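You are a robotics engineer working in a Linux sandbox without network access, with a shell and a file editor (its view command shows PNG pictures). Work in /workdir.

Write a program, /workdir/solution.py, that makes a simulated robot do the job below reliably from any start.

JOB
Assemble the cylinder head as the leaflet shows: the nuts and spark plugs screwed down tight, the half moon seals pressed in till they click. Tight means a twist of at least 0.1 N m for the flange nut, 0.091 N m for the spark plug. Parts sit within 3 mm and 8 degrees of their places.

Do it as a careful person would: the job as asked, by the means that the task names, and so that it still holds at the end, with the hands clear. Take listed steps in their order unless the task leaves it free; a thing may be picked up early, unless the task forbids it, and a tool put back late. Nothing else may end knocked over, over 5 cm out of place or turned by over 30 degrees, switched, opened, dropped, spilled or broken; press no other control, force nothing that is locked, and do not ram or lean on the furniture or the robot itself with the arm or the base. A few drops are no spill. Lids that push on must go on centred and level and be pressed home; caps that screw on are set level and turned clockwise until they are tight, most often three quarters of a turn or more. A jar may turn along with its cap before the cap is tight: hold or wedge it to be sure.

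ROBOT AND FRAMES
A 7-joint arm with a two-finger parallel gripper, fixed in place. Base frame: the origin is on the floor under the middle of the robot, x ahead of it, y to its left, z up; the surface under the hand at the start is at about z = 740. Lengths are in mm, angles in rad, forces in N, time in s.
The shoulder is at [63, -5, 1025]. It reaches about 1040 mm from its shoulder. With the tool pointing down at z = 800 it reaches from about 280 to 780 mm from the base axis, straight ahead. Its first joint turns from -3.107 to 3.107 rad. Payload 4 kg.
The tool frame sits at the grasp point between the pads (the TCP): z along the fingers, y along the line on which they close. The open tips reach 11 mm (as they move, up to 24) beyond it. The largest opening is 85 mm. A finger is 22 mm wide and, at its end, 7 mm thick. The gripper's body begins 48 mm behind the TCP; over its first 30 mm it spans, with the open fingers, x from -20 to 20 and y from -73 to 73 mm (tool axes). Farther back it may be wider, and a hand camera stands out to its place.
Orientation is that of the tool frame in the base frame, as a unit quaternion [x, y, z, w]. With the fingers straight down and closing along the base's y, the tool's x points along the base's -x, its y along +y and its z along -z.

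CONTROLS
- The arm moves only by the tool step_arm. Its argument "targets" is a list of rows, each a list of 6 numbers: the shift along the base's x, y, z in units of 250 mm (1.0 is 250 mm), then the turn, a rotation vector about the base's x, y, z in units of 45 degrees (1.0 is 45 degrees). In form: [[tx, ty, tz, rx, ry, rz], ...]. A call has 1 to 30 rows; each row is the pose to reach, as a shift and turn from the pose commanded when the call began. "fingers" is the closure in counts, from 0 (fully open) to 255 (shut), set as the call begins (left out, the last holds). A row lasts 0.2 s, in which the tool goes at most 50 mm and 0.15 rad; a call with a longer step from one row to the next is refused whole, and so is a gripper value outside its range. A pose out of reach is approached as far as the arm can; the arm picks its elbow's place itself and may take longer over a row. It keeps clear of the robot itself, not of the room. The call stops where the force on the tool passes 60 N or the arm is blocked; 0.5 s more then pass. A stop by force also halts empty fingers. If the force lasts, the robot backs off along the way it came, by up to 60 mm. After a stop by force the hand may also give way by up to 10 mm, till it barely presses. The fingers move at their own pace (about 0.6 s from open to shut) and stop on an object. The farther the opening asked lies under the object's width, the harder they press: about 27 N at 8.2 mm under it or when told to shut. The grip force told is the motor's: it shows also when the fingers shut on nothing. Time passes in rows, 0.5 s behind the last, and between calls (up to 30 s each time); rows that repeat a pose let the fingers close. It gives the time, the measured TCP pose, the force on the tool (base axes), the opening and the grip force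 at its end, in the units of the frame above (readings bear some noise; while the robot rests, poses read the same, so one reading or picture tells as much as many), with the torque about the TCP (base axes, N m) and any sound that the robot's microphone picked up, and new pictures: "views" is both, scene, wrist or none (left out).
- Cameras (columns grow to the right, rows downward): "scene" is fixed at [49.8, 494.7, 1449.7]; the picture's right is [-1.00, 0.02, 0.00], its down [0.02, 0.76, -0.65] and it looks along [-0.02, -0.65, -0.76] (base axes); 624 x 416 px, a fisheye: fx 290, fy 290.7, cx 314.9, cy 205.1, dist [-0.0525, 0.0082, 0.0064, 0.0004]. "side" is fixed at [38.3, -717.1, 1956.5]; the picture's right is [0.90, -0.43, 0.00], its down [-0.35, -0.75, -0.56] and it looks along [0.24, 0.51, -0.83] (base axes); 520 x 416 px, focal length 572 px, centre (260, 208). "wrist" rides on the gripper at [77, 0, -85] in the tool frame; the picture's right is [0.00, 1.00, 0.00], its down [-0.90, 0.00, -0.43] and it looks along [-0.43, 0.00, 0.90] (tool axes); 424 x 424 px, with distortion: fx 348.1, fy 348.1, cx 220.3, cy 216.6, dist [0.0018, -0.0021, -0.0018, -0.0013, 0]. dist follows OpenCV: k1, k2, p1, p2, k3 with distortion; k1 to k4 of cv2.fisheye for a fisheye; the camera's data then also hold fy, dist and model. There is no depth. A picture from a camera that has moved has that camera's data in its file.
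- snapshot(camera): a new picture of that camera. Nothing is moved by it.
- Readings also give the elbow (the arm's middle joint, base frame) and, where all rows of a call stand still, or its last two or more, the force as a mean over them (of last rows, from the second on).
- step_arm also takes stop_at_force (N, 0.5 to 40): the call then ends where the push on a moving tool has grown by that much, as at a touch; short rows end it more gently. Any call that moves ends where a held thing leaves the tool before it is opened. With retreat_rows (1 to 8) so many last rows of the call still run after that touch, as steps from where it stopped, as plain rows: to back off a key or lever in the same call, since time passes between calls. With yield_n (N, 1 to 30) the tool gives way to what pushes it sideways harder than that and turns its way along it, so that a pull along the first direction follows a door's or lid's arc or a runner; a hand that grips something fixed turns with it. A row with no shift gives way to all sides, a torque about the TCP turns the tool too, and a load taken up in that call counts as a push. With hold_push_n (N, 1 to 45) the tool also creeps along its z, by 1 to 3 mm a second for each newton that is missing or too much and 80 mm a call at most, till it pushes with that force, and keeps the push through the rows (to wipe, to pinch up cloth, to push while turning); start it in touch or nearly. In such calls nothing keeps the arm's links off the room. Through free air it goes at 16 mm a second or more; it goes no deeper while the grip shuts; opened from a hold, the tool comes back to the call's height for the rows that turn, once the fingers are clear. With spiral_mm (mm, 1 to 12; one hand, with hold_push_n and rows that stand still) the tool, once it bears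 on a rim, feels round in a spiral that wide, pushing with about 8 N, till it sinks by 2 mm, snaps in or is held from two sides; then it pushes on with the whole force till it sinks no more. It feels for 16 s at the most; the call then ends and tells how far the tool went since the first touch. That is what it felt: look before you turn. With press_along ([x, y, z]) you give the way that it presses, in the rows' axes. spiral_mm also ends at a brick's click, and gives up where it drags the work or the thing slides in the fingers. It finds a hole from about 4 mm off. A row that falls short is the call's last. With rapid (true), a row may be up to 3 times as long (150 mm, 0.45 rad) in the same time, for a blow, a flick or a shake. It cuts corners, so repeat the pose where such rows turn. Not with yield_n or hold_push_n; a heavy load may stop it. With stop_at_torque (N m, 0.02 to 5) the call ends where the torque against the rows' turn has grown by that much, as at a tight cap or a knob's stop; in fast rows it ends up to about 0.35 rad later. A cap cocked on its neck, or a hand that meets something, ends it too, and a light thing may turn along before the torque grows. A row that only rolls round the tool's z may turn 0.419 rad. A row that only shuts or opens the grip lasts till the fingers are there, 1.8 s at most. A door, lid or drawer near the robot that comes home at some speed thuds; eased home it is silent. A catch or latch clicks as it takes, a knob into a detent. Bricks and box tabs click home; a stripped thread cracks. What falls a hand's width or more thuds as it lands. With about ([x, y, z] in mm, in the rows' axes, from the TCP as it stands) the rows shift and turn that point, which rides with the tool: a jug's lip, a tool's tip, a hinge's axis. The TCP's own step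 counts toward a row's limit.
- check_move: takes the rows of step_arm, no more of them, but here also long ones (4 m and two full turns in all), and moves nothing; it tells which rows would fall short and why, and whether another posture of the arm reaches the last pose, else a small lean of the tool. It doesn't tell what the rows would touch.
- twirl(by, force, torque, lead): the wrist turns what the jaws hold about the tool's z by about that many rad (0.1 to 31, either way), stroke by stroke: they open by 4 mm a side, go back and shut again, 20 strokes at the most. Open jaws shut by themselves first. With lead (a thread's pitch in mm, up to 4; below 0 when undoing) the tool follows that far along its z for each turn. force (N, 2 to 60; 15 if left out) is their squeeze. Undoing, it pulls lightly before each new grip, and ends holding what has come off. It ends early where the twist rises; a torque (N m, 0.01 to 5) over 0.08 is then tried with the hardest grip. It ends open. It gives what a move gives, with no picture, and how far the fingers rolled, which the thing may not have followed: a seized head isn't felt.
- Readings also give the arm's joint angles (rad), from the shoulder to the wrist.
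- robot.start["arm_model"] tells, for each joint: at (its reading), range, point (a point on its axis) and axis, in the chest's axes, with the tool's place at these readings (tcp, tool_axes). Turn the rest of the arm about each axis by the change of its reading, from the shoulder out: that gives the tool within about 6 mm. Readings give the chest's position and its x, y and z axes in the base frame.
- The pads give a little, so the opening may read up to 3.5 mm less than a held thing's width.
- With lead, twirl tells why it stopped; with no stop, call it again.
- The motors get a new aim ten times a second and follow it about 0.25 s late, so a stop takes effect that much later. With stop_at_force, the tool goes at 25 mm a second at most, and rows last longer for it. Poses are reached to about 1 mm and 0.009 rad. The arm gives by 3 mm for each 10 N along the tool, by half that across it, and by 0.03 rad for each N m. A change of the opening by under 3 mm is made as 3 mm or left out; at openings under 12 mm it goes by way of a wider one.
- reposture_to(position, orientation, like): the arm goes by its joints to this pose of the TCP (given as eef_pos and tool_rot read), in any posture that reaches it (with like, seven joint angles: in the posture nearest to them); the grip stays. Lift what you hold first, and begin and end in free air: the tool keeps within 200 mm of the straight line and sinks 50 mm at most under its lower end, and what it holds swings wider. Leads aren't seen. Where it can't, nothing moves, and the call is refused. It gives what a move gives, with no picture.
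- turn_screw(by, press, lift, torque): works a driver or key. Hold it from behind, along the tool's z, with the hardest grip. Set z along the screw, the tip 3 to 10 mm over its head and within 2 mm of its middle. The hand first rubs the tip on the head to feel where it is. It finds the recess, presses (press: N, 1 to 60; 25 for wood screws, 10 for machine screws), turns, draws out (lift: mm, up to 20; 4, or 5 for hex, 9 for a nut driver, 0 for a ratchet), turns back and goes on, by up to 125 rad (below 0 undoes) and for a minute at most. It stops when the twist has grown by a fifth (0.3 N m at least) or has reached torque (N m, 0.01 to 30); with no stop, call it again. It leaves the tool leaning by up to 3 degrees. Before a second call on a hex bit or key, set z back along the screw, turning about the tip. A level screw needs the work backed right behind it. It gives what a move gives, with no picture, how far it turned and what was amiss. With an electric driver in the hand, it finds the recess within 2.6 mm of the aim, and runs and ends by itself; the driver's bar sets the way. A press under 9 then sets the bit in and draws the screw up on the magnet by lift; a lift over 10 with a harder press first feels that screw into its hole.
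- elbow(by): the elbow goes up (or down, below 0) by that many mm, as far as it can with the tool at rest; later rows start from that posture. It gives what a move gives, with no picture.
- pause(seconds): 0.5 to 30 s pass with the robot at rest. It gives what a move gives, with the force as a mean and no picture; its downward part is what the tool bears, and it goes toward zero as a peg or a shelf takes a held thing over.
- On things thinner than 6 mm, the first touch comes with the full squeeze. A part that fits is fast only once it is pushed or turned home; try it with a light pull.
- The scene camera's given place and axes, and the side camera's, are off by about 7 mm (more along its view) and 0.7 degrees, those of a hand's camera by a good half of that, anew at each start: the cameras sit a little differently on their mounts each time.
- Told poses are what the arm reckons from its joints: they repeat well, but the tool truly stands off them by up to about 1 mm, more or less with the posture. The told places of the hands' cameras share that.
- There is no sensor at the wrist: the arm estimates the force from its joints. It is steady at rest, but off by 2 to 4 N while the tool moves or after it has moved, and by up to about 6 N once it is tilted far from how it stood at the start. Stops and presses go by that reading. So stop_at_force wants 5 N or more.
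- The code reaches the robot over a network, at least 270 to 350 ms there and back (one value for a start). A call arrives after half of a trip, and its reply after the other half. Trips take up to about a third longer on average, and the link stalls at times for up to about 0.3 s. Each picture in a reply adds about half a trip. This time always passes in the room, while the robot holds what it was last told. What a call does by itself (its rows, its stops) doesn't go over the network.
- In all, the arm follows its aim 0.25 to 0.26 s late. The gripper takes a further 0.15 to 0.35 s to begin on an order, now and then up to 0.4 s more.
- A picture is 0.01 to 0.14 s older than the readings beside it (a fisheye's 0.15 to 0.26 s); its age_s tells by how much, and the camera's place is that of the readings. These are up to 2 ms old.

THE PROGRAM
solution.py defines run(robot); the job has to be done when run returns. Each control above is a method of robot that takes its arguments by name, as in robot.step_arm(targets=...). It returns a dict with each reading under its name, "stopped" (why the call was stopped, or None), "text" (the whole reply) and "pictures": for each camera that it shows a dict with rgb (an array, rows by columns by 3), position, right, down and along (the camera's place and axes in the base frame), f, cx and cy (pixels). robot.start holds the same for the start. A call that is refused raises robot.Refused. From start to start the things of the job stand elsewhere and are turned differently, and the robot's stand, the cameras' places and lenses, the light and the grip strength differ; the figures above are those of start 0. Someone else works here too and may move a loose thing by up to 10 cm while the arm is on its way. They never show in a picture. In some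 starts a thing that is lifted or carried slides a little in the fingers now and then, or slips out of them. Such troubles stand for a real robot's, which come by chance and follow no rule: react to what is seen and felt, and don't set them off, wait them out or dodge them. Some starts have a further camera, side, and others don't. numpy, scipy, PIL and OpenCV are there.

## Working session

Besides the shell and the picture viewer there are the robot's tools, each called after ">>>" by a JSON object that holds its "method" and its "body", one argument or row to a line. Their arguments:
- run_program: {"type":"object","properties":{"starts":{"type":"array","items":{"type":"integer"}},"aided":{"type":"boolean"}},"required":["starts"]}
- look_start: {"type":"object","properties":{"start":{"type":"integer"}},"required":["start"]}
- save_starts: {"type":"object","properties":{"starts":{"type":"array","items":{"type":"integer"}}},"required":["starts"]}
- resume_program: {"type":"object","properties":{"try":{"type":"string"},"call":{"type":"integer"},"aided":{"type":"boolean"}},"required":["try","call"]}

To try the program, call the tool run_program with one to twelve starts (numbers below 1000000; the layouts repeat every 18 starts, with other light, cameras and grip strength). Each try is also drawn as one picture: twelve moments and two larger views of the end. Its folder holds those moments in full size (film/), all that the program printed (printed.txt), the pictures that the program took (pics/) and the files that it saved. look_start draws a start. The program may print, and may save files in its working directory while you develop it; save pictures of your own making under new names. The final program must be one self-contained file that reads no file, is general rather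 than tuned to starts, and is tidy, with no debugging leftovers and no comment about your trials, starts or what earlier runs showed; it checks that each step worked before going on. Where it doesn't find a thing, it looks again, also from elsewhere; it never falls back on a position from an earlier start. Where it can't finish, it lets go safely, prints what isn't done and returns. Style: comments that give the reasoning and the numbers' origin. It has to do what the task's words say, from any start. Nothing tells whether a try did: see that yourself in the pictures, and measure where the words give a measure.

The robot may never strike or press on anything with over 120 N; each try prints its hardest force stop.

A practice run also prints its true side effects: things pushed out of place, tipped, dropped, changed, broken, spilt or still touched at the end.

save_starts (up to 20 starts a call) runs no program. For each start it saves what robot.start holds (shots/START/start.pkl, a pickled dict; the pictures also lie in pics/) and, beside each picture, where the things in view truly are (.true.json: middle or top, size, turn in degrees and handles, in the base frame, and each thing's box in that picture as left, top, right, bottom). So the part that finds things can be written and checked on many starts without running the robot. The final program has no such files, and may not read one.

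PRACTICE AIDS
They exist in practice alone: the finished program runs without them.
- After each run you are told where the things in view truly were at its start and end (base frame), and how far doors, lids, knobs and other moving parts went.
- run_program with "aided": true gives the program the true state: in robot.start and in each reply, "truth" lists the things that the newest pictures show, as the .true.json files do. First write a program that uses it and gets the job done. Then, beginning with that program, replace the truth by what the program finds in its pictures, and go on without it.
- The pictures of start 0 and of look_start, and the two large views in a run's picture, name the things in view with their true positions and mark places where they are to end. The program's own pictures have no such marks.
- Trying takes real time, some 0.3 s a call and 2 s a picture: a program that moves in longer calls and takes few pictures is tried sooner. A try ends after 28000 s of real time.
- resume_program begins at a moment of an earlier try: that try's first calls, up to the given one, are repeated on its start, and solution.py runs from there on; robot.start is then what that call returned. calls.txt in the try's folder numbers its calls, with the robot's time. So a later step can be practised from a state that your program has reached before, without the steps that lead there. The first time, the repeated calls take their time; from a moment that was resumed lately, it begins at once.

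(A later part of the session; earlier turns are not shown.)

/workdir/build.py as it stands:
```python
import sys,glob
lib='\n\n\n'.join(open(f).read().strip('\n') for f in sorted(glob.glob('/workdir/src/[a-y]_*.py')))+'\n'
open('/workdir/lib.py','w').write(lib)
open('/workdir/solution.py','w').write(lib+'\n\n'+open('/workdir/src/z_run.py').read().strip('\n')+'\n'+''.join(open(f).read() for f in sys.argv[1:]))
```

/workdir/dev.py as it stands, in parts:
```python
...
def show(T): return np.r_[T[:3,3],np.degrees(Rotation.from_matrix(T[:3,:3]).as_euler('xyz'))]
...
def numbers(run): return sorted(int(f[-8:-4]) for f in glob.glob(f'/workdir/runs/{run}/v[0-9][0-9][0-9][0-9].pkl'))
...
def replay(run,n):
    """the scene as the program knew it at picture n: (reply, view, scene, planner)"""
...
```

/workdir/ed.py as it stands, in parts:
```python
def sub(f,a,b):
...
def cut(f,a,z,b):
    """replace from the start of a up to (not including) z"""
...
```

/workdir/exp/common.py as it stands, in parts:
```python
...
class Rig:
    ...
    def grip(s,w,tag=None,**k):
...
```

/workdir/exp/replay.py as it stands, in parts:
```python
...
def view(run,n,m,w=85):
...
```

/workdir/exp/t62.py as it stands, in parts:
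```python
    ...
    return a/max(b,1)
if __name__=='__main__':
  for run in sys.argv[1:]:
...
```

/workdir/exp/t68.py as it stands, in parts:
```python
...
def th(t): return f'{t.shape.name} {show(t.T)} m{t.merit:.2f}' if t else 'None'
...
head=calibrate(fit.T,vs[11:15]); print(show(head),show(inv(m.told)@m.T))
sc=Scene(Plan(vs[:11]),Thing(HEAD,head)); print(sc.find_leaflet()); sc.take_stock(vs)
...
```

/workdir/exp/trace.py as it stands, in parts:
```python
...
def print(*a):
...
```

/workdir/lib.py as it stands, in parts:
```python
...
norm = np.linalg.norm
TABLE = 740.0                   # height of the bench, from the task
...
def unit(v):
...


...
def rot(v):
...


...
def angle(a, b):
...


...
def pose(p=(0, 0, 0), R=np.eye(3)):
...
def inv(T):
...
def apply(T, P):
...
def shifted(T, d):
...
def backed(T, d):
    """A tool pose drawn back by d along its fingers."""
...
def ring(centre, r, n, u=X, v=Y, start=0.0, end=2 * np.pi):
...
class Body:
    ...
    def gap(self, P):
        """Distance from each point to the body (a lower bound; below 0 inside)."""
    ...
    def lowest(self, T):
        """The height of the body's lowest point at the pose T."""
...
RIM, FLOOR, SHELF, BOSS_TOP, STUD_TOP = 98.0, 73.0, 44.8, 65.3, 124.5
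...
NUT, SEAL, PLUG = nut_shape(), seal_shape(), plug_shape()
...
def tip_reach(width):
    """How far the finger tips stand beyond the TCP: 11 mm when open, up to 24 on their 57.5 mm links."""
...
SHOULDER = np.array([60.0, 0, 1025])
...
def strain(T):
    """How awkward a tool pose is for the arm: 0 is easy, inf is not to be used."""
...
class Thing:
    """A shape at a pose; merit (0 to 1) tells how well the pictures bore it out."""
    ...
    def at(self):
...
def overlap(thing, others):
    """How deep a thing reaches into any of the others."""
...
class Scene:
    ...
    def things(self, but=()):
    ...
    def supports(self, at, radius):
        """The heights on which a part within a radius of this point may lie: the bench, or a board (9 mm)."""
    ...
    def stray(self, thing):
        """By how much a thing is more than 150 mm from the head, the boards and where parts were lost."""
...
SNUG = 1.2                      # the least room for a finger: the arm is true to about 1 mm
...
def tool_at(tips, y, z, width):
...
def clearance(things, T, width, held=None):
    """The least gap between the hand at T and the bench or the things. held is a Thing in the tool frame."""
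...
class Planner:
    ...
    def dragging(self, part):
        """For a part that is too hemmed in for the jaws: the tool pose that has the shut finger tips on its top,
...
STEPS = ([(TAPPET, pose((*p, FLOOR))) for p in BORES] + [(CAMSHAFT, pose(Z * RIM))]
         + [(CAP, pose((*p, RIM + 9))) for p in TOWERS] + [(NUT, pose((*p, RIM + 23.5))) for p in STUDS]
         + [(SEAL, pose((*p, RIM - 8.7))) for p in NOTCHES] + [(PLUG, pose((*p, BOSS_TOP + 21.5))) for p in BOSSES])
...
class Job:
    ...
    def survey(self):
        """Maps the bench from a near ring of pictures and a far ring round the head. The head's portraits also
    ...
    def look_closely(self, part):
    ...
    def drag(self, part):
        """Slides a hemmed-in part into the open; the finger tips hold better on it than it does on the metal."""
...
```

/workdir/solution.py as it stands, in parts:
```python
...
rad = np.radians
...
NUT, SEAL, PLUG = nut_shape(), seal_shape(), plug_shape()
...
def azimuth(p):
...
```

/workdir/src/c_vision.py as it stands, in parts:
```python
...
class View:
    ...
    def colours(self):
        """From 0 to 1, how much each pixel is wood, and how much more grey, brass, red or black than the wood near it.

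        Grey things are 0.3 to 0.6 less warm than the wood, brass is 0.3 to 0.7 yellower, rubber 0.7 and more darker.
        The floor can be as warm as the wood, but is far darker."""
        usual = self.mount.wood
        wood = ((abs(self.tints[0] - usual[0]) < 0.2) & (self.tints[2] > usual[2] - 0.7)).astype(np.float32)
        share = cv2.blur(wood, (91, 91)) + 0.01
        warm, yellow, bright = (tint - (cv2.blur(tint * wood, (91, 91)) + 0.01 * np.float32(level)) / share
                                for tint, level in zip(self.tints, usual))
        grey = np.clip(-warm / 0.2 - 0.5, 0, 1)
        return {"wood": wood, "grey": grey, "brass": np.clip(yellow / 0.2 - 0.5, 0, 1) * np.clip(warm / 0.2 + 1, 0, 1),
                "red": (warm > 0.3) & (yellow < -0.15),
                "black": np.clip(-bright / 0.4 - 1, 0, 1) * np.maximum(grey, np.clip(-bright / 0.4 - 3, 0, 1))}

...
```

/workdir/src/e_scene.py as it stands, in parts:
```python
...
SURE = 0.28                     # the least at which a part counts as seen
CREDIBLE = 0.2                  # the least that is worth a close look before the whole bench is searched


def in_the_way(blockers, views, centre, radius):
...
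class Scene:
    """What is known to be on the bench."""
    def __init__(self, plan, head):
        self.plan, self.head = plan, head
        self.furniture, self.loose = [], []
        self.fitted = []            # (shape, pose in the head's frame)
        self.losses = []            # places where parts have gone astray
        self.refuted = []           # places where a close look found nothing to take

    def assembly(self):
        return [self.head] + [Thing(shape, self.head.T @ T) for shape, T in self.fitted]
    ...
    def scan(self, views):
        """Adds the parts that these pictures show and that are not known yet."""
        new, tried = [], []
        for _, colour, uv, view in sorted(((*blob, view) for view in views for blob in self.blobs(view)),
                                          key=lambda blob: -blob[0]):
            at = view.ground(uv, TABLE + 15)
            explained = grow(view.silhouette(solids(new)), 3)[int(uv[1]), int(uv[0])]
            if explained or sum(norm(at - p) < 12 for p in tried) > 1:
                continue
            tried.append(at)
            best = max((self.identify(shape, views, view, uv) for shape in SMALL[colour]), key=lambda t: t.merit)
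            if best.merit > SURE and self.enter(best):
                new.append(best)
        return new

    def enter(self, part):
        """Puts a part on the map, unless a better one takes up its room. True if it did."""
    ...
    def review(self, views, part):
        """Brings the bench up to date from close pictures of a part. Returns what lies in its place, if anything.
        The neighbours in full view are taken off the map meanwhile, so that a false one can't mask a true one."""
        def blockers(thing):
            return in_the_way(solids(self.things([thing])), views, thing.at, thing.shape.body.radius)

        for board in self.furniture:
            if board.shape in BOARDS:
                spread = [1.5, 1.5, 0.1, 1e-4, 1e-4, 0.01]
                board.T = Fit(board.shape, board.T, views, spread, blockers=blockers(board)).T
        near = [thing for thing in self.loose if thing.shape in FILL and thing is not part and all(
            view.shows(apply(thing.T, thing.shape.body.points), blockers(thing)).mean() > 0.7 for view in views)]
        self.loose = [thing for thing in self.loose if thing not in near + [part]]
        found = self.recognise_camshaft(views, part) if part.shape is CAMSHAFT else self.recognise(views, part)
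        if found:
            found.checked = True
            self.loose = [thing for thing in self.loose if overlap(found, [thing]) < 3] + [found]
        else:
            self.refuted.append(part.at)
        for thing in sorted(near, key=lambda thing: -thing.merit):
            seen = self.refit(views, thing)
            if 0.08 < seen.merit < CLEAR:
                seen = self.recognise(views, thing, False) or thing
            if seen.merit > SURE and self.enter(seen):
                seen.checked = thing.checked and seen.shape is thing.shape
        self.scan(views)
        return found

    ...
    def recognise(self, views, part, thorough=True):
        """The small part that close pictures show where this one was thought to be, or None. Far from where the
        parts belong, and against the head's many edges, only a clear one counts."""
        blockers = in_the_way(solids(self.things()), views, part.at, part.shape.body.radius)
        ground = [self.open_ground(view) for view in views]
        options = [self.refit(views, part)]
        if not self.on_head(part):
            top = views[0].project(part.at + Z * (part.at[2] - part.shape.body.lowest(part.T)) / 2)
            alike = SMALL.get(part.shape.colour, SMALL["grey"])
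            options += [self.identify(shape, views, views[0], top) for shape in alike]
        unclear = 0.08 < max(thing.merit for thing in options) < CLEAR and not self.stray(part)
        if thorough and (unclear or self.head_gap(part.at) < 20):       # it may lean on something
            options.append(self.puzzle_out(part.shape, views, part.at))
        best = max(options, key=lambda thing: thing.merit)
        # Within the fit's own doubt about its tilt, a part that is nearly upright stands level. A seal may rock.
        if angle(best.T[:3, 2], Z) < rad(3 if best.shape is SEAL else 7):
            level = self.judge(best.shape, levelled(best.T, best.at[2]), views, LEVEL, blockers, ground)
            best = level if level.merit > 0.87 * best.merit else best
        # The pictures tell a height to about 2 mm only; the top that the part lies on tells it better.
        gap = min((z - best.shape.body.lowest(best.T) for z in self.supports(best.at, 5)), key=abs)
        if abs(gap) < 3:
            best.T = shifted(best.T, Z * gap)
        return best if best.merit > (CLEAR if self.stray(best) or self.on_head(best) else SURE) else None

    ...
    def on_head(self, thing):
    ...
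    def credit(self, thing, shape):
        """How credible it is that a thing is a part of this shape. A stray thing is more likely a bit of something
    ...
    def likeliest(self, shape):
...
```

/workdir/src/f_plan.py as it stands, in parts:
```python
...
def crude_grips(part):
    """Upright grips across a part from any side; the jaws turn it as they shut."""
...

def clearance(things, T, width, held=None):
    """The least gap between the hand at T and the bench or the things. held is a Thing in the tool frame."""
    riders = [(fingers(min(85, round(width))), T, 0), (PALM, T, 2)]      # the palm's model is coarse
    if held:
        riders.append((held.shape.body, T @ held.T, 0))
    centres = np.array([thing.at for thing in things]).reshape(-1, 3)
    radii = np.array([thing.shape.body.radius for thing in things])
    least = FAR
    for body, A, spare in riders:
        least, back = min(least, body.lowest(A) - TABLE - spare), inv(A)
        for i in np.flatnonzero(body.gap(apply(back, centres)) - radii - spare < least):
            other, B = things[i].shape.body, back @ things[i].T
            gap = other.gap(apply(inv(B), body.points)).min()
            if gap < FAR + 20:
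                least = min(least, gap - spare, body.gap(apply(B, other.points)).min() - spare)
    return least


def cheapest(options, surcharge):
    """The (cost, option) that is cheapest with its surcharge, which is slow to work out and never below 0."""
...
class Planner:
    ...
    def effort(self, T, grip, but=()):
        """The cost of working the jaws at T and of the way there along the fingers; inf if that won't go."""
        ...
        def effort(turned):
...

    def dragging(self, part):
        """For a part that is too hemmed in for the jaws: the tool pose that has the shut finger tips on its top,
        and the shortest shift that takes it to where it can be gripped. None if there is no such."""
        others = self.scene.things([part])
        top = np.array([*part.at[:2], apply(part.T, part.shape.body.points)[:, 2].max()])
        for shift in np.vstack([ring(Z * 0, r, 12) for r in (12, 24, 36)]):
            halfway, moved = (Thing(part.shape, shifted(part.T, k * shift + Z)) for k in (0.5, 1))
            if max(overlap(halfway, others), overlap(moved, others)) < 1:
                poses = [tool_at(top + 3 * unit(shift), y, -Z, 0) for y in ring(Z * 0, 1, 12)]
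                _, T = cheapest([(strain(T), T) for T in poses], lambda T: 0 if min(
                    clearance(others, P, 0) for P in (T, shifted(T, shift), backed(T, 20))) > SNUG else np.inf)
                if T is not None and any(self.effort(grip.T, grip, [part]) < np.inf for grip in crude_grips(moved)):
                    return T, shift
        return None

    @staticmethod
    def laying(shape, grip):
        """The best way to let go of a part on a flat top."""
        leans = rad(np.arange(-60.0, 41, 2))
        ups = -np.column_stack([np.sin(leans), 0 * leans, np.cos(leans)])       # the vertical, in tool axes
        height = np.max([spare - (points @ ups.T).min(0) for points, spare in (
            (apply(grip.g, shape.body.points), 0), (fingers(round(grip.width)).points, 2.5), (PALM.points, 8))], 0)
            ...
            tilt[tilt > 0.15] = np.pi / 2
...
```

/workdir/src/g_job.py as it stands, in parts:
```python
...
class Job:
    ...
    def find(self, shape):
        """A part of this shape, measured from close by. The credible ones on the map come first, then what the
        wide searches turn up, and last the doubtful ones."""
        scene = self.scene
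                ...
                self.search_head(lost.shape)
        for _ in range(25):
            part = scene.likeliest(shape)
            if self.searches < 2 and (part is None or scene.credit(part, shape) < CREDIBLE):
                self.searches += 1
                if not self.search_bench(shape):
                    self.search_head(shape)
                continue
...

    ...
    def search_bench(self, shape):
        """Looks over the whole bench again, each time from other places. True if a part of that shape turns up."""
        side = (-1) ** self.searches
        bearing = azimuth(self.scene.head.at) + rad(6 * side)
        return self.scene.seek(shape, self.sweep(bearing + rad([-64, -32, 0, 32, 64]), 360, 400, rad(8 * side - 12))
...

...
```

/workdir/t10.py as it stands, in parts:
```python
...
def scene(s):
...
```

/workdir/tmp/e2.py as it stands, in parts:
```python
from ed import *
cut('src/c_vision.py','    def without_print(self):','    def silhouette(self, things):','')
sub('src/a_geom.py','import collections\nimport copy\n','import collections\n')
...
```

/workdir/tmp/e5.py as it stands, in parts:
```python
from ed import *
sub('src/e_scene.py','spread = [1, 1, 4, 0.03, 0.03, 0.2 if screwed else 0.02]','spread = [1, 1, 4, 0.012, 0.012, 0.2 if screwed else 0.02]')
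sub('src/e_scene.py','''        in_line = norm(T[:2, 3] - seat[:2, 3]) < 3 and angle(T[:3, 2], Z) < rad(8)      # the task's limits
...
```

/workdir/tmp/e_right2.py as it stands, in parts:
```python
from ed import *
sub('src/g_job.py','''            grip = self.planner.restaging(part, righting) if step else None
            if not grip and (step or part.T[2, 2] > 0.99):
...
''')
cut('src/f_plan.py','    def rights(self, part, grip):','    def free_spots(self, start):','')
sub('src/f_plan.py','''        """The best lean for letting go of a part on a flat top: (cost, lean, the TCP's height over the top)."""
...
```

```bash
cd /workdir && cp -r src src_bak_1315 && cp solution.py tmp/solution_1230.py && cat ed.py && cat > tmp/e1.py <<'EOF'
from ed import *
sub('src/c_vision.py','''        Grey things are 0.3 to 0.6 less warm than the wood, brass is 0.3 to 0.7 yellower, rubber 0.7 and more darker.
        The floor can be as warm as the wood, but is far darker."""''','''        Grey things are 0.3 to 0.6 less warm than the wood, brass is 0.3 to 0.7 yellower, rubber about 0.9 darker,
        but only 0.4 where it has a sheen. The floor can be as warm as the wood, but is far darker."""''')
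sub('src/c_vision.py','''"black": np.clip(-bright / 0.4 - 1, 0, 1) *''','''"black": np.clip(-bright / 0.4 - 0.25, 0, 1) *''')
sub('src/e_scene.py','''CREDIBLE = 0.2                  # the least that is worth a close look before the whole bench is searched
''','''CREDIBLE = 0.2                  # the least that is worth a close look before the whole bench is searched
POOR = 0.18                     # the least that counts once all else has failed; a wrong shape can reach as much
''')
sub('src/e_scene.py','''        self.refuted = []           # places where a close look found nothing to take
''','''        self.refuted = []           # places where a close look found nothing to take
        self.bar = SURE             # the merit from which a loose part is believed in
''')
sub('src/e_scene.py','if best.merit > SURE and self.enter(best):','if best.merit > self.bar and self.enter(best):')
sub('src/e_scene.py','if seen.merit > SURE and self.enter(seen):','if seen.merit > self.bar and self.enter(seen):')
sub('src/e_scene.py','self.on_head(best) else SURE) else None','self.on_head(best) else self.bar) else None')
sub('src/g_job.py','''        """A part of this shape, measured from close by. The credible ones on the map come first, then what the
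        wide searches turn up, and last the doubtful ones."""''','''        """A part of this shape, measured from close by. The credible ones on the map come first, then what two
        wide searches turn up, then the doubtful ones. A last search makes do with less, in case the light is bad."""''')
sub('src/g_job.py','''        for _ in range(25):
            part = scene.likeliest(shape)
            if self.searches < 2 and (part is None or scene.credit(part, shape) < CREDIBLE):
                self.searches += 1
                if not self.search_bench(shape):
''','''        for _ in range(30):
            part = scene.likeliest(shape)
            search = self.searches < 3 if part is None else self.searches < 2 and scene.credit(part, shape) < CREDIBLE
            self.searches += search
            scene.bar = SURE if self.searches < 3 else POOR
            if search:
                if not self.search_bench(shape):
''')
sub('src/g_job.py','azimuth(self.scene.head.at) + rad(6 * side)','azimuth(self.scene.head.at) + rad(4 * side * self.searches)')
EOF
./py tmp/e1.py && ./py build.py && awk 'length>120' solution.py; cat >> exp/t68.py <<'EOF'
Scene.judge=J
for ns in ((358,359,357),(370,369,371)):
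  for bar in (SURE,POOR):
    sc.bar=bar; sc.loose=[t for t in sc.loose if t.shape is PLUG]
    print(ns,bar,[th(t) for t in sc.scan([view(run,n,m) for n in ns])])
EOF
./py exp/t68.py | grep -v "judge\|^3"; cat exp/t59.py; cat exp/walldrop.py
```

```text
def sub(f,a,b):
    f='/workdir/'+f; s=open(f).read(); assert s.count(a)==1,(f,a[:60],s.count(a)); open(f,'w').write(s.replace(a,b))
def cut(f,a,z,b):
    """replace from the start of a up to (not including) z"""
    f='/workdir/'+f; s=open(f).read(); assert s.count(a)==1,(f,a[:60],s.count(a)); i=s.index(a); j=s.index(z,i+1) if z else len(s); open(f,'w').write(s[:i]+b+s[j:])
[ 390.6 -376.8  737.7   -0.     0.    64. ] 0.4887299190209397
[ 387.9 -371.9  740.    -0.     0.    64.2] [-1.7  3.5 -5.2 -0.5 -0.2 -0. ]
True
cylinder head [ 387.9 -371.9  740.    -0.     0.    64.2] m1.00
leaflet [ 502.2 -509.6  740.1    0.    -0.  -136.2] m0.84
camshaft's board [ 223.4 -554.5  739.8    0.    -0.   -44.9] m0.55
plugs' board [ 602.8 -166.1  739.7   -0.     0.  -141. ] m0.69
camshaft [ 221.9 -555.7  781.6    0.    -0.   135.2] m0.49
tappet [801.5 134.9 760.6  -2.6   0.9   0.3] m0.35
bearing cap [ 130.9 -407.3  749.2 -147.9   88.9   12.5] m0.52
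bearing cap [ -31.8 -604.1  757.2    7.8  -10.3   33.3] m0.62
tappet [ 594.7 -211.4  760.     1.9   -1.7    2.8] m0.52
tappet [ 554.  -161.   759.6   -0.5    0.1   -4.5] m0.53
tappet [ 600.1 -146.   760.8    2.6   -4.5    1.9] m0.56
tappet [ 646.  -192.8  761.1    3.    -1.5    2.2] m0.45
half moon seal [457.9 -80.8 748.6  -0.6  -0.8  41.1] m0.49
spark plug [561.5 -59.  784.1  -0.1   0.2   9.6] m0.45
spark plug [ 507.6 -103.   784.3   -1.     0.     4.5] m0.41
half moon seal [ 748.8 -193.2  749.7   35.9    3.3  153.8] m0.56
flange nut [ 129.9 -606.9  751.9  177.7    9.7   33.8] m0.55
flange nut [ 256.5 -685.9  753.5 -179.1    1.2   44.5] m0.40
flange nut [  40.1 -707.9  743.5  170.6   -6.    35.5] m0.43
flange nut [ 244.9 -787.3  744.7  178.9    4.3   53.8] m0.49
half moon seal [ 748.8 -193.2  749.7   35.9    3.3  153.8] m0.56 0 0.5591305786562222
half moon seal [ 750.2 -193.7  750.1   34.9   -0.5  153. ] m0.51
(358, 359, 357) 0.28 ['half moon seal [ 749.7 -193.2  748.3   34.5    0.9  154. ] m0.55']
(358, 359, 357) 0.18 ['bearing cap [805.4 125.1 749.9  -1.1  -3.4 149.2] m0.23', 'half moon seal [ 749.7 -193.2  748.3   34.5    0.9  154. ] m0.55']
(370, 369, 371) 0.28 ['bearing cap [ 793.7  116.3  746.8 -136.9   88.1  136.3] m0.32', 'bearing cap [860.7 208.5 748.9 133.2  81.2  -4.9] m0.31', 'half moon seal [ 749.9 -192.6  748.2   38.3    5.4  154.8] m0.56']
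(370, 369, 371) 0.18 ['bearing cap [ 793.7  116.3  746.8 -136.9   88.1  136.3] m0.32', 'bearing cap [860.7 208.5 748.9 133.2  81.2  -4.9] m0.31', 'half moon seal [ 749.9 -192.6  748.2   38.3    5.4  154.8] m0.56']
# parts lying against the head, the boards: how often can the hand get at them?
import sys; sys.path.insert(0,'exp')
from dev import *
rng=np.random.default_rng(int(sys.argv[1])); N=int(sys.argv[2])
runs=sorted(glob.glob('runs/040_*'))+sorted(glob.glob('runs/041_*'))
shapes=[SH[s] for s in sys.argv[3].split(',')] if len(sys.argv)>3 else [TAPPET,CAP,NUT,SEAL,PLUG]
fails=[]
for shape in shapes:
    res=collections.Counter()
    for k in range(N):
        run=runs[rng.integers(len(runs))][5:]
        r,v,sc,pl=replay(run,numbers(run)[18])
        first=[s for s,_ in STEPS].index(shape); sc.fitted=STEPS[:first]
        sc.loose=[t for t in sc.loose if t.shape not in [s for s,_ in sc.fitted]]
        H=sc.head.T
        while True:
            tilt,_=shape.rests[rng.integers(min(len(shape.rests),3))]
            R=rot(Z*rng.uniform(0,6.3))@tilt
            if shape in (TAPPET,PLUG) and tilt[2,2]<.5 and rng.random()<.6: R=H[:3,:3]@rot(Z*(rng.integers(4)*np.pi/2+rng.normal()*.1))@tilt
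            if shape is PLUG and tilt[2,2]>.5: continue
            p=apply(H,[rng.uniform(-200,200),rng.uniform(-140,95),0])
            q=apply(inv(H),p); shelf=abs(q[0])<150 and -100<q[1]<-55
            z=TABLE+SHELF if shelf else max(sc.supports(p,0)[:1] or [TABLE])
            T=pose(p,R); T=shifted(T,Z*(z-shape.body.lowest(T)))
            part=Thing(shape,T); up=Thing(shape,shifted(T,Z*1.5))
            if overlap(up,sc.things())>0.2: continue
            walls=Body(HEAD.body.pieces[1:]) if shelf else HEAD.body
            if walls.gap(apply(inv(H)@T,shape.body.points)).min()<6: break
        sc.loose.append(part); t=time.time()
        how='direct' if pl.direct(part,STEPS[first][1],lambda g:True) else 'restage' if pl.restaging(part,lambda g:True) else 'drag' if pl.dragging(part) else 'NONE'
        res[how]+=1
        if how=='NONE': print('  ',shape.name,run,show(inv(H)@T).round(),'shelf'*int(shelf),flush=True); fails.append((run,shape.name,T))
    print(shape.name,dict(res),flush=True)
pickle.dump(fails,open(f'tmp/fails{sys.argv[1]}.pkl','wb'))

# ---- development: let go of parts low down beside the head's walls
import random as _r
_carry=Job.carry_to; _D={}
def _carry_drop(self,seat):
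    sh=self.held.shape; key=(sh.name,tuple(seat[:3,3].round()))
    if 'seed' not in _D: _D['seed']=1; _r.seed(int(self.scene.head.at[0]*1000))
    if key not in _D and sh in (NUT,TAPPET,CAP) and (sh is NUT or _r.random()<.5):
        _D[key]=1; H=self.scene.head.T
        for _ in range(200):
            side=_r.choice('ffbbs'); r=sh.body.radius*.8+_r.uniform(2,8)
            p={'f':(_r.uniform(-140,140),56.5+r),'b':(_r.uniform(-140,140),-103.5-r),'s':(_r.uniform(-140,140),-52.6-r)}[side]
            T=pose(apply(H,[*p,0]),self.arm.T[:3,:3]); T[:3,3]-=T[:3,:3]@self.held.at
            for z in range(30,170,6):
                P=shifted(T,Z*z)
                if clearance(self.scene.things(),P,self.grip.opening,self.held)>3: break
            if strain(P)<np.inf and self.scene.plan.inside(P[:3,3])>70: break
        self.go(P); held=self.held; self.held=None
        self.jaws(self.grip.opening)
        self.lost=Thing(sh,self.arm.T@held.T)
        raise Trouble(f"DROPPED {sh.name} at {apply(inv(H),self.lost.at).round()}")
    return _carry(self,seat)
Job.carry_to=_carry_drop
_S['budget']=9000
_install=Job.install
def _install_on(self,shape,seat):
    if shape in (SEAL,PLUG): return
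    try: _install(self,shape,seat)
    except Stuck as e:
        print('STUCK',e)
        if self.held: self.withdraw(); self.held=None
Job.install=_install_on
def _screw(self,shape,seat,found):
    self.held=None; self.arm.note(self.robot.twirl(by=12,lead=LEAD,torque=.15)); self.slide(backed(self.arm.T,HOVER),15); self.scene.fitted.append((shape,seat)); raise Stuck('(screwing skipped)')
Job.screw_down=_screw
```

```bash
cd /workdir; export OMP_NUM_THREADS=1 OPENBLAS_NUM_THREADS=1; time (timeout 400 ./py exp/t59.py 71 20 "tappet,bearing cap,spark plug" > tmp/o1.txt & timeout 400 ./py exp/t59.py 72 25 "flange nut,half moon seal" > tmp/o2.txt; wait); cat tmp/o1.txt tmp/o2.txt
```

```text
tappet {'restage': 14, 'drag': 3, 'direct': 3}
bearing cap {'restage': 18, 'drag': 2}
   spark plug 040_start48 [-126.   70.    8.   92.    0.  -85.] 
   flange nut 040_start61 [-144.  -61.   50.  180.    0. -166.] shelf
   flange nut 041_start66 [   3. -113.    6.    0.    0.   83.] 
   flange nut 041_start63 [  91.   69.    8.  100.    0. -120.] 
   flange nut 040_start45 [-68.  70.   6.  -0.  -0. 140.] 
   flange nut 040_start48 [-105. -116.    8.  100.   -0.  154.] 
   flange nut 041_start66 [-125.  -66.   53.  100.    0.   45.] shelf
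   flange nut 040_start60 [-168.  -95.    8.  100.    0.   55.] 
   flange nut 040_start45 [-142. -114.    6.  180.    0.  -97.] 
flange nut {'restage': 17, 'NONE': 8}
   half moon seal 040_start47 [ -35. -122.    9.   -0.   -0.  135.] 
   half moon seal 041_start79 [ 25. -64.  52. 145.  90.  31.] shelf
   half moon seal 041_start72 [ 176.   -8.    9. -180.    0.  -44.] 
   half moon seal 041_start79 [-133.   70.    9. -180.    0. -109.] 
real	6m40.013s
user	13m12.217s
sys	0m0.463s
```

```bash
cd /workdir && cat > exp/t72.py <<'EOF'
import sys; sys.path.insert(0,'exp')
from dev import *
import lib
CASES=[(PLUG,'040_start48',[-126,70,8,92,0,-85]),(NUT,'040_start61',[-144,-61.5,50,180,0,-166]),(NUT,'041_start66',[3,-113,6,0,0,83]),(NUT,'041_start63',[91,69,8,100,0,-120]),
(NUT,'040_start45',[-68,70,6,0,0,140]),(NUT,'040_start48',[-105,-116,8,100,0,154]),(NUT,'041_start66',[-125,-66,53,100,0,45]),(NUT,'040_start60',[-168,-95,8,100,0,55]),(NUT,'040_start45',[-142,-114,6,180,0,-97]),
(SEAL,'040_start47',[-35,-122,9,0,0,135]),(SEAL,'041_start79',[25,-64,52,145,90,31]),(SEAL,'041_start72',[176,-8,9,180,0,-44]),(SEAL,'041_start79',[-133,70,9,180,0,-109])]
def case(k):
    shape,run,x=CASES[k]
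    r,v,sc,pl=replay(run,numbers(run)[18])
    first=[s for s,_ in STEPS].index(shape); sc.fitted=STEPS[:first]
    sc.loose=[t for t in sc.loose if t.shape not in [s for s,_ in sc.fitted]]
    T=sc.head.T@pose(x[:3],Rotation.from_euler('xyz',x[3:],degrees=True).as_matrix())
    T=shifted(T,Z*((TABLE+SHELF if x[2]>40 else sc.supports(T[:3,3],0)[0])-shape.body.lowest(T)))
    part=Thing(shape,T); sc.loose.append(part); return sc,pl,part
if __name__=='__main__':
  for k in range(int(sys.argv[1]),len(CASES),2):
    sc,pl,part=case(k); t=time.time()
    near=sorted((round(o.shape.body.gap(apply(inv(o.T),[part.at]))[0]),o.shape.name) for o in sc.things([part]))[:3]
    way=pl.dragging(part)
    print(k,part.shape.name,CASES[k][2],'r',norm((part.at-SHOULDER)[:2]).round(),near,'drag',way and (show(inv(sc.head.T)@way[0]).round(),way[1]@sc.head.T[:3,:3]),round(time.time()-t),'s',flush=True)
EOF
export OMP_NUM_THREADS=1 OPENBLAS_NUM_THREADS=1; time (timeout 100 ./py exp/t72.py 0 > tmp/o1.txt & timeout 100 ./py exp/t72.py 1 > tmp/o2.txt; wait); cat tmp/o1.txt tmp/o2.txt; grep -n -A32 "^def strain" src/d_arm.py
```

```text
0 spark plug [-126, 70, 8, 92, 0, -85] r 570.0 [(14, 'cylinder head'), (59, 'tappet'), (85, "plugs' board")] drag None 2 s
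2 flange nut [3, -113, 6, 0, 0, 83] r 363.0 [(10, 'cylinder head'), (92, 'bearing cap'), (92, 'bearing cap')] drag None 1 s
4 flange nut [-68, 70, 6, 0, 0, 140] r 482.0 [(14, 'cylinder head'), (23, 'half moon seal'), (59, 'tappet')] drag None 1 s
6 flange nut [-125, -66, 53, 100, 0, 45] r 443.0 [(8, 'cylinder head'), (45, 'bearing cap'), (55, 'tappet')] drag None 1 s
8 flange nut [-142, -114, 6, 180, 0, -97] r 327.0 [(10, 'cylinder head'), (46, 'half moon seal'), (85, "plugs' board")] drag None 1 s
10 half moon seal [25, -64, 52, 145, 90, 31] r 427.0 [(7, 'cylinder head'), (46, 'bearing cap'), (50, 'camshaft')] drag None 1 s
12 half moon seal [-133, 70, 9, 180, 0, -109] r 400.0 [(14, 'cylinder head'), (61, 'tappet'), (84, "camshaft's board")] drag None 2 s
1 flange nut [-144, -61.5, 50, 180, 0, -166] r 505.0 [(5, 'cylinder head'), (60, 'bearing cap'), (60, 'tappet')] drag None 1 s
3 flange nut [91, 69, 8, 100, 0, -120] r 484.0 [(13, 'cylinder head'), (56, 'tappet'), (68, 'tappet')] drag None 2 s
5 flange nut [-105, -116, 8, 100, 0, 154] r 389.0 [(12, 'cylinder head'), (29, 'half moon seal'), (90, 'bearing cap')] drag None 1 s
7 flange nut [-168, -95, 8, 100, 0, 55] r 468.0 [(10, 'cylinder head'), (74, "plugs' board"), (90, 'bearing cap')] drag None 1 s
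9 half moon seal [-35, -122, 9, 0, 0, 135] r 392.0 [(18, 'cylinder head'), (89, 'bearing cap'), (101, 'bearing cap')] drag None 1 s
11 half moon seal [176, -8, 9, 180, 0, -44] r 359.0 [(18, 'cylinder head'), (39, "plugs' board"), (59, 'tappet')] drag None 1 s
30:def strain(T):
31-    """How awkward a tool pose is for the arm: 0 is easy, inf is not to be used."""
32-    q = posture(T)
33-    # The joints end at 3.05 (5th, 7th) and 2.04 (6th); the wrist is singular where the 6th is 0.
34-    if q is None or abs(q[4]) > 1.75 or not 0.22 < q[5] < 1.93 or abs(q[6]) > 2.95:
35-        return np.inf
36-    return (0.3 * q[4] ** 2 + 0.05 * q[6] ** 2 + 8 * max(0, abs(q[6]) - 2.2) ** 2
37-            + 3 * max(0, 0.45 - q[5]) + 3 * max(0, q[5] - 1.75))
38-
39-
40-def to_polar(T):
41-    """A tool pose as the wrist's azimuth and radius, the TCP's height, the lean and the spin."""
42-    wrist = T[:3, 3] - HAND * T[:3, 2] - SHOULDER
43-    azimuth = np.arctan2(wrist[1], wrist[0])
44-    R = rot(-Z * azimuth) @ T[:3, :3]
45-    lean = align(-Z, R[:, 2])
46-    x = lean.T @ R[:, 0]
47-    return np.array([azimuth, np.hypot(*wrist[:2]), T[2, 3], *rotvec(lean)[:2], np.arctan2(x[1], x[0])])
48-
49-
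50-def from_polar(c):
51-    """The inverse of to_polar; the wrist is drawn in or out as far as the arm's reach asks."""
52-    R = rot(Z * c[0]) @ rot([c[3], c[4], 0]) @ heading(c[5] + np.pi)
53-    height = c[2] - HAND * R[2, 2] - SHOULDER[2]
54-    r = np.clip(c[1], *np.sqrt(np.maximum(np.square(REACH) - height ** 2, 0)))
55-    return pose(SHOULDER + [r * np.cos(c[0]), r * np.sin(c[0]), height] + HAND * R[:, 2], R)
56-
57-
58-def line_path(A, B, step=45.0, twist=0.14):
59-    """Poses along the straight line from A to B, within the limits of a row (50 mm, 0.15 rad)."""
60-    d, w = B[:3, 3] - A[:3, 3], rotvec(B[:3, :3] @ A[:3, :3].T)
61-    n = max(1, int(np.ceil(max(norm(d) / step, norm(w) / twist))))
62-    return [pose(A[:3, 3] + d * k / n, rot(w * k / n) @ A[:3, :3]) for k in range(1, n + 1)]
real	0m10.482s
user	0m18.796s
sys	0m0.143s
```

```bash
cd /workdir && cat > exp/t73.py <<'EOF'
import sys; sys.path.insert(0,'exp')
from t72 import *
for k in range(int(sys.argv[1]),len(CASES),2):
    sc,self,part=case(k); others=sc.things([part]); why=collections.Counter(); best=-99
    top = np.array([*part.at[:2], apply(part.T, part.shape.body.points)[:, 2].max()])
    for shift in np.vstack([ring(Z * 0, r, 12) for r in (12, 24, 36)]):
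        halfway, moved = (Thing(part.shape, shifted(part.T, k * shift + Z)) for k in (0.5, 1))
        if max(overlap(halfway, others), overlap(moved, others)) >= 1: why['overlap']+=1; continue
        poses = [tool_at(top + 3 * unit(shift), y, -Z, 0) for y in ring(Z * 0, 1, 12)]
        poses=[T for T in poses if strain(T)<np.inf]
        if not poses: why['reach']+=1; continue
        c=max(min(clearance(others, P, 0) for P in (T, shifted(T, shift), backed(T, 20))) for T in poses); best=max(best,c)
        why['room' if c<=SNUG else 'grip']+=1
    print(k,part.shape.name,CASES[k][2],dict(why),round(best,1),flush=True)
EOF
export OMP_NUM_THREADS=1 OPENBLAS_NUM_THREADS=1; time (timeout 100 ./py exp/t73.py 0 > tmp/o1.txt & timeout 100 ./py exp/t73.py 1 > tmp/o2.txt; wait); cat tmp/o1.txt tmp/o2.txt; grep -h -A8 "dragging.*array" runs/0[45]*/log.txt | cut -c1-250 | head -70
```

```text
0 spark plug [-126, 70, 8, 92, 0, -85] {'room': 20, 'overlap': 16} -9.6
2 flange nut [3, -113, 6, 0, 0, 83] {'overlap': 18, 'room': 18} -4.1
4 flange nut [-68, 70, 6, 0, 0, 140] {'room': 16, 'overlap': 20} -10.4
6 flange nut [-125, -66, 53, 100, 0, 45] {'overlap': 16, 'room': 20} -1.6
8 flange nut [-142, -114, 6, 180, 0, -97] {'overlap': 15, 'room': 21} 0.5
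10 half moon seal [25, -64, 52, 145, 90, 31] {'room': 15, 'overlap': 21} -1.0
12 half moon seal [-133, 70, 9, 180, 0, -109] {'overlap': 17, 'room': 19} -5.5
1 flange nut [-144, -61.5, 50, 180, 0, -166] {'room': 21, 'overlap': 15} -2.2
3 flange nut [91, 69, 8, 100, 0, -120] {'room': 21, 'overlap': 15} -10.1
5 flange nut [-105, -116, 8, 100, 0, 154] {'overlap': 17, 'room': 19} 0.8
7 flange nut [-168, -95, 8, 100, 0, 55] {'overlap': 15, 'room': 21} -0.4
9 half moon seal [-35, -122, 9, 0, 0, 135] {'overlap': 18, 'room': 18} 1.1
11 half moon seal [176, -8, 9, 180, 0, -44] {'room': 16, 'overlap': 20} -2.6
   dragging (0.2s cpu): (array([542.6,  65.3, 784.5, 180. ,   0. ,  -0. ]), array([12.,  0.,  0.]))
#135 525s go<drag<fetch 2 {'fingers': 255} [-86.3 105.9  65.8] F [ 0.7  0.6 -0.6] w 0.0 
#136 528s drag<fetch<_install_on 13 {'stop_at_force': 6} [-86.6 106.2  18.4] F [0.5 2.5 0.8] w 0.0  stopped in row 13: the force on the tool changed by as much as was asked
#137 531s drag<fetch<_install_on 10 {'hold_push_n': 8} [-87.3 117.7  18.5] F [ 0.9 -2.7 10.2] w 0.0 
#138 533s drag<fetch<_install_on 4  [-86.6 118.   59.6] F [-0.3  2.1 -0.9] w 0.0 
#139 534s go<look<look_closely 2 {'fingers': 0} [-87.6 122.8  98.9] F [-0.9  2.1  0.6] w 84.8 PIC
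#140 540s go<look<look_closely 25 {'fingers': 0} [-91.1 107.5 100.1] F [0.5 2.7 1.3] w 84.8 PIC
   scan (0.0s cpu):
   review (2.1s cpu): was bearing cap [551.6  65.3 750.1 179.4   5.3 -85.4] m0.64 TRUE d=[-0.6 -0.3 -0.1] yaw 95.0 tilt 173 
real	0m10.981s
user	0m19.466s
sys	0m0.114s
```

```bash
cd /workdir && cat > tmp/e2.py <<'EOF'
from ed import *
cut('src/f_plan.py','    def dragging(self, part):','    @staticmethod\n    def laying','''    def dragging(self, part):
        """For a part that is too hemmed in for the jaws: the tool pose that has the shut finger tips on its top,
        and the shortest shift that takes it to where it can be gripped. None if there is no such."""
        others = self.scene.things([part])
        for shift in np.vstack([ring(Z * 0, r, 12) for r in (12, 24, 36)]):
            halfway, moved = (Thing(part.shape, shifted(part.T, k * shift + Z)) for k in (0.5, 1))
            if max(overlap(halfway, others), overlap(moved, others)) < 1:
                _, T = cheapest(touches(part, unit(shift)), lambda T: 0 if all(
                    clearance(others, P, 0) > SNUG for P in (T, shifted(T, shift), backed(T, 20))) else np.inf)
                if T is not None and any(self.effort(grip.T, grip, [part]) < np.inf for grip in crude_grips(moved)):
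                    return T, shift
        return None

''')
sub('src/f_plan.py','''def clearance(things, T, width, held=None):''','''def touches(part, way):
    """Tool poses (with their costs) that have the shut finger tips on a part's top, to draw it along a way.
    To keep off a wall behind it, the hand may lean that way and bear with just the last 2 mm of the tips."""
    top, options = np.array([*part.at[:2], apply(part.T, part.shape.body.points)[:, 2].max()]), []
    for y, ahead, lean in itertools.product(ring(Z * 0, 1, 12), (3, 6, 9), rad([0, 12])):
        if abs(ahead * way @ y) < 5.5:          # the tips are 22 by 15 mm
            R = rot(np.cross(Z, way) * lean)
            T = tool_at(top + ahead * R @ way, R @ y, -R @ Z, 0)
            options.append((strain(T) + ahead / 6 + 4 * lean, T))
    return options


def clearance(things, T, width, held=None):''')
EOF
./py tmp/e2.py && ./py build.py && export OMP_NUM_THREADS=1 OPENBLAS_NUM_THREADS=1; time (timeout 200 ./py exp/t72.py 0 > tmp/o1.txt & timeout 200 ./py exp/t72.py 1 > tmp/o2.txt; wait); cat tmp/o1.txt tmp/o2.txt | cut -c1-260
cat > exp/dragtest.py <<'EOF'

# ---- development: the leaning edge drag on parts in the open
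def _assemble(self):
    self.survey()
    for shape in (NUT,SEAL):
        for part in [t for t in self.scene.loose if t.shape is shape and not self.scene.stray(t)]:
            part=self.look_closely(part)
            if not part: continue
            way=unit((self.scene.head.at-part.at)*[1,1,0]); others=self.scene.things([part])
            for a in rad([0,60,-60,120,-120,180]):
                w=rot(Z*a)@way
                opts=[(c,T) for c,T in touches(part,w) if T[2,2]>-.99 and norm((T[:3,3]+tip_reach(0)*T[:3,2]-part.at)[:2])>8 and c<np.inf and min(clearance(others,P,0) for P in (T,shifted(T,24*w)))>SNUG]
                if opts and overlap(Thing(shape,shifted(part.T,24*w+Z)),others)<1: break
            else: continue
            T=min(opts,key=lambda o:o[0])[1]; was=part.at.copy(); tilt=np.degrees(angle(part.T[:3,2],Z))
            self.planner.dragging=lambda p:(T,24*w)
            self.drag(part); now=self.look_closely(part)
            print('DRAG',shape.name,f'tilt {tilt:.0f}',now and ((now.at-was)@np.array([w,np.cross(Z,w),Z]).T).round(1),now and np.degrees(angle(now.T[:3,2],Z)).round())
Job.assemble=_assemble
EOF
./py build.py exp/trace.py exp/dragtest.py
```

```text
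0 spark plug [-126, 70, 8, 92, 0, -85] r 570.0 [(14, 'cylinder head'), (59, 'tappet'), (85, "plugs' board")] drag (array([-124.,   78.,   40., -174.,   10.,  105.]), array([ 3.16, 11.58,  0.01])) 1 s
2 flange nut [3, -113, 6, 0, 0, 83] r 363.0 [(10, 'cylinder head'), (92, 'bearing cap'), (92, 'bearing cap')] drag (array([  -5., -121.,   33.,  170.,   -6.,  105.]), array([-17.08, -16.86,   0.  ])) 2 s
4 flange nut [-68, 70, 6, 0, 0, 140] r 482.0 [(14, 'cylinder head'), (23, 'half moon seal'), (59, 'tappet')] drag None 3 s
6 flange nut [-125, -66, 53, 100, 0, 45] r 443.0 [(8, 'cylinder head'), (45, 'bearing cap'), (55, 'tappet')] drag (array([-131.,  -72.,   85.,  170.,   -6.,  105.]), array([-8.54, -8.43,  0.  ])) 1 s
8 flange nut [-142, -114, 6, 180, 0, -97] r 327.0 [(10, 'cylinder head'), (46, 'half moon seal'), (85, "plugs' board")] drag (array([-145., -119.,   35., -180.,   -0.,   87.]), array([ -6.45, -10.12,  -0.01])) 1 s
10 half moon seal [25, -64, 52, 145, 90, 31] r 427.0 [(7, 'cylinder head'), (46, 'bearing cap'), (50, 'camshaft')] drag (array([  20.,  -71.,   84., -180.,    0.,  -97.]), array([-14.33, -19.25,  -0.02])) 7 s
12 half moon seal [-133, 70, 9, 180, 0, -109] r 400.0 [(14, 'cylinder head'), (61, 'tappet'), (84, "camshaft's board")] drag (array([-132.,   78.,   40., -180.,  -12.,  -97.]), array([ 1.39, 11.92,  0.01])) 1 s
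1 flange nut [-144, -61.5, 50, 180, 0, -166] r 505.0 [(5, 'cylinder head'), (60, 'bearing cap'), (60, 'tappet')] drag (array([-145.,  -72.,   78., -180.,   12.,  -97.]), array([ -1.43, -11.91,  -0.01])) 0 s
3 flange nut [91, 69, 8, 100, 0, -120] r 484.0 [(13, 'cylinder head'), (56, 'tappet'), (68, 'tappet')] drag (array([ 95.,  76.,  40., 174., -10., -92.]), array([12.87, 20.26,  0.  ])) 6 s
5 flange nut [-105, -116, 8, 100, 0, 154] r 389.0 [(12, 'cylinder head'), (29, 'half moon seal'), (90, 'bearing cap')] drag (array([-107., -122.,   41., -180.,   -0.,  105.]), array([ -3.16, -11.58,  -0.01])) 2 s
7 flange nut [-168, -95, 8, 100, 0, 55] r 468.0 [(10, 'cylinder head'), (74, "plugs' board"), (90, 'bearing cap')] drag (array([-174.,  -93.,   41.,  180.,   -0.,   15.]), array([-11.62,   3.01,  -0.  ])) 1 s
9 half moon seal [-35, -122, 9, 0, 0, 135] r 392.0 [(18, 'cylinder head'), (89, 'bearing cap'), (101, 'bearing cap')] drag (array([ -46., -125.,   40., -170.,    6., -104.]), array([-11.59,  -3.11,  -0.  ])) 1 s
11 half moon seal [176, -8, 9, 180, 0, -44] r 359.0 [(18, 'cylinder head'), (39, "plugs' board"), (59, 'tappet')] drag (array([ 179.,  -15.,   41., -170.,    6.,   -6.]), array([  4.8, -11. ,  -0. ])) 0 s
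real	0m16.613s
user	0m26.940s
sys	0m0.139s
```

>>> {"method": "run_program", "body": {
  "starts": [223,224],
  "aided": true
}}

```text
start 223: the program ran to its end; ended at 317 s after 69 calls; force stops 0; side effects: none; picture: runs/055_start223/film.png
truly, at the start (base frame, mm): cylinder head middle [441.0, -119.0, 803.0], turned 97.0 degrees; bucket tappet middle [416.0, 196.0, 761.0], turned -89.0 degrees; bucket tappet middle [402.0, 138.0, 761.0], turned -171.0 degrees; bucket tappet middle [481.0, 196.0, 761.0], turned -89.0 degrees; bucket tappet middle [481.0, 126.0, 761.0], turned -89.0 degrees; camshaft middle [450.0, -385.0, 781.0], turned 0.0 degrees; cam bearing cap middle [588.0, -519.0, 758.0], turned 33.0 degrees; cam bearing cap middle [467.0, -583.0, 749.0], turned 63.0 degrees; flange nut middle [433.0, -456.0, 754.0], turned -77.0 degrees; flange nut middle [390.0, -630.0, 745.0], turned -159.0 degrees; flange nut middle [302.0, -582.0, 745.0], turned -156.0 degrees; flange nut middle [461.0, -497.0, 754.0], turned 140.0 degrees; spark plug middle [341.0, 195.0, 782.0], turned -89.0 degrees; spark plug middle [341.0, 125.0, 782.0], turned -89.0 degrees; half moon seal middle [601.0, 254.0, 749.0], turned -164.0 degrees; half moon seal middle [604.0, 112.0, 749.0], turned 33.0 degrees
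truly, at the end (base frame, mm): cylinder head middle [441.0, -119.0, 803.0], turned 97.0 degrees; bucket tappet middle [416.0, 196.0, 761.0], turned -89.0 degrees; bucket tappet middle [402.0, 138.0, 761.0], turned -171.0 degrees; bucket tappet middle [481.0, 196.0, 761.0], turned -89.0 degrees; bucket tappet middle [481.0, 126.0, 761.0], turned -89.0 degrees; camshaft middle [450.0, -385.0, 781.0], turned 0.0 degrees; cam bearing cap middle [588.0, -519.0, 758.0], turned 33.0 degrees; cam bearing cap middle [467.0, -583.0, 749.0], turned 63.0 degrees; flange nut middle [421.0, -452.0, 756.0], turned -118.0 degrees; flange nut middle [392.0, -620.0, 747.0], turned 166.0 degrees; flange nut middle [301.0, -572.0, 747.0], turned 158.0 degrees; flange nut middle [461.0, -487.0, 756.0], turned -160.0 degrees; spark plug middle [341.0, 195.0, 782.0], turned -89.0 degrees; spark plug middle [341.0, 125.0, 782.0], turned -89.0 degrees; half moon seal middle [596.0, 268.0, 749.0], turned -167.0 degrees; half moon seal middle [604.0, 113.0, 750.0], turned 33.0 degrees
112s #25 DRAG flange nut tilt 0 [12.6  2.3  2.7] 93.0
143s #33 DRAG flange nut tilt 0 [10.3 -0.8  2.7] 93.0
177s #42 DRAG flange nut tilt 0 [10.5 -1.5  2.6] 96.0
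203s #50 DRAG flange nut tilt 0 None None
235s #58 DRAG half moon seal tilt 0 None None
296s #68 DRAG half moon seal tilt 23 [ 5.9 -1.6  9. ] 142.0
296s #68 The cylinder head is assembled.
317s #69 end

start 224: the program ran to its end; ended at 287 s after 60 calls; force stops 0; side effects: none; picture: runs/055_start224/film.png
truly, at the start (base frame, mm): cylinder head middle [370.0, 342.0, 803.0], turned -57.0 degrees; bucket tappet middle [146.0, 565.0, 761.0], turned -124.0 degrees; bucket tappet middle [205.0, 523.0, 761.0], turned -45.0 degrees; bucket tappet middle [202.0, 619.0, 761.0], turned -45.0 degrees; bucket tappet middle [231.0, 567.0, 761.0], turned 75.0 degrees; camshaft middle [590.0, 187.0, 781.0], turned 45.0 degrees; cam bearing cap middle [718.0, 87.0, 756.0], turned 18.0 degrees; cam bearing cap middle [683.0, -8.0, 749.0], turned 133.0 degrees; flange nut middle [651.0, 156.0, 754.0], turned -45.0 degrees; flange nut middle [784.0, 187.0, 754.0], turned 47.0 degrees; flange nut middle [463.0, 149.0, 745.0], turned 53.0 degrees; flange nut middle [752.0, 218.0, 754.0], turned -17.0 degrees; spark plug middle [103.0, 520.0, 782.0], turned -45.0 degrees; spark plug middle [152.0, 470.0, 782.0], turned -45.0 degrees; half moon seal middle [474.0, 445.0, 749.0], turned 32.0 degrees; half moon seal middle [27.0, 550.0, 749.0], turned -180.0 degrees
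truly, at the end (base frame, mm): cylinder head middle [370.0, 342.0, 803.0], turned -57.0 degrees; bucket tappet middle [146.0, 565.0, 761.0], turned -124.0 degrees; bucket tappet middle [205.0, 523.0, 761.0], turned -45.0 degrees; bucket tappet middle [202.0, 619.0, 761.0], turned -45.0 degrees; bucket tappet middle [231.0, 567.0, 761.0], turned 75.0 degrees; camshaft middle [591.0, 187.0, 781.0], turned 45.0 degrees; cam bearing cap middle [719.0, 87.0, 756.0], turned 18.0 degrees; cam bearing cap middle [683.0, -8.0, 749.0], turned 133.0 degrees; flange nut middle [773.0, 198.0, 756.0], turned 81.0 degrees; flange nut middle [457.0, 139.0, 748.0], turned -50.0 degrees; flange nut middle [671.0, 177.0, 754.0], turned -6.0 degrees; spark plug middle [103.0, 520.0, 782.0], turned -45.0 degrees; spark plug middle [152.0, 470.0, 782.0], turned -45.0 degrees; half moon seal middle [483.0, 454.0, 748.0], turned -176.0 degrees; half moon seal middle [37.0, 554.0, 751.0], turned 162.0 degrees; tappet board middle [205.0, 573.0, 755.0], turned -45.0 degrees
112s #25 DRAG flange nut tilt 0 [11.8  1.4  2.8] 93.0
145s #33 DRAG flange nut tilt 0 [10.9 -1.5  2.2] 100.0
176s #41 DRAG flange nut tilt 0 [14.6 -5.3  2.6] 96.0
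214s #51 DRAG half moon seal tilt 0 [ 7.6 11.1  1.6] 92.0
264s #59 DRAG half moon seal tilt 0 [10.5 -1.7  2.4] 71.0
264s #59 The cylinder head is assembled.
287s #60 end
```

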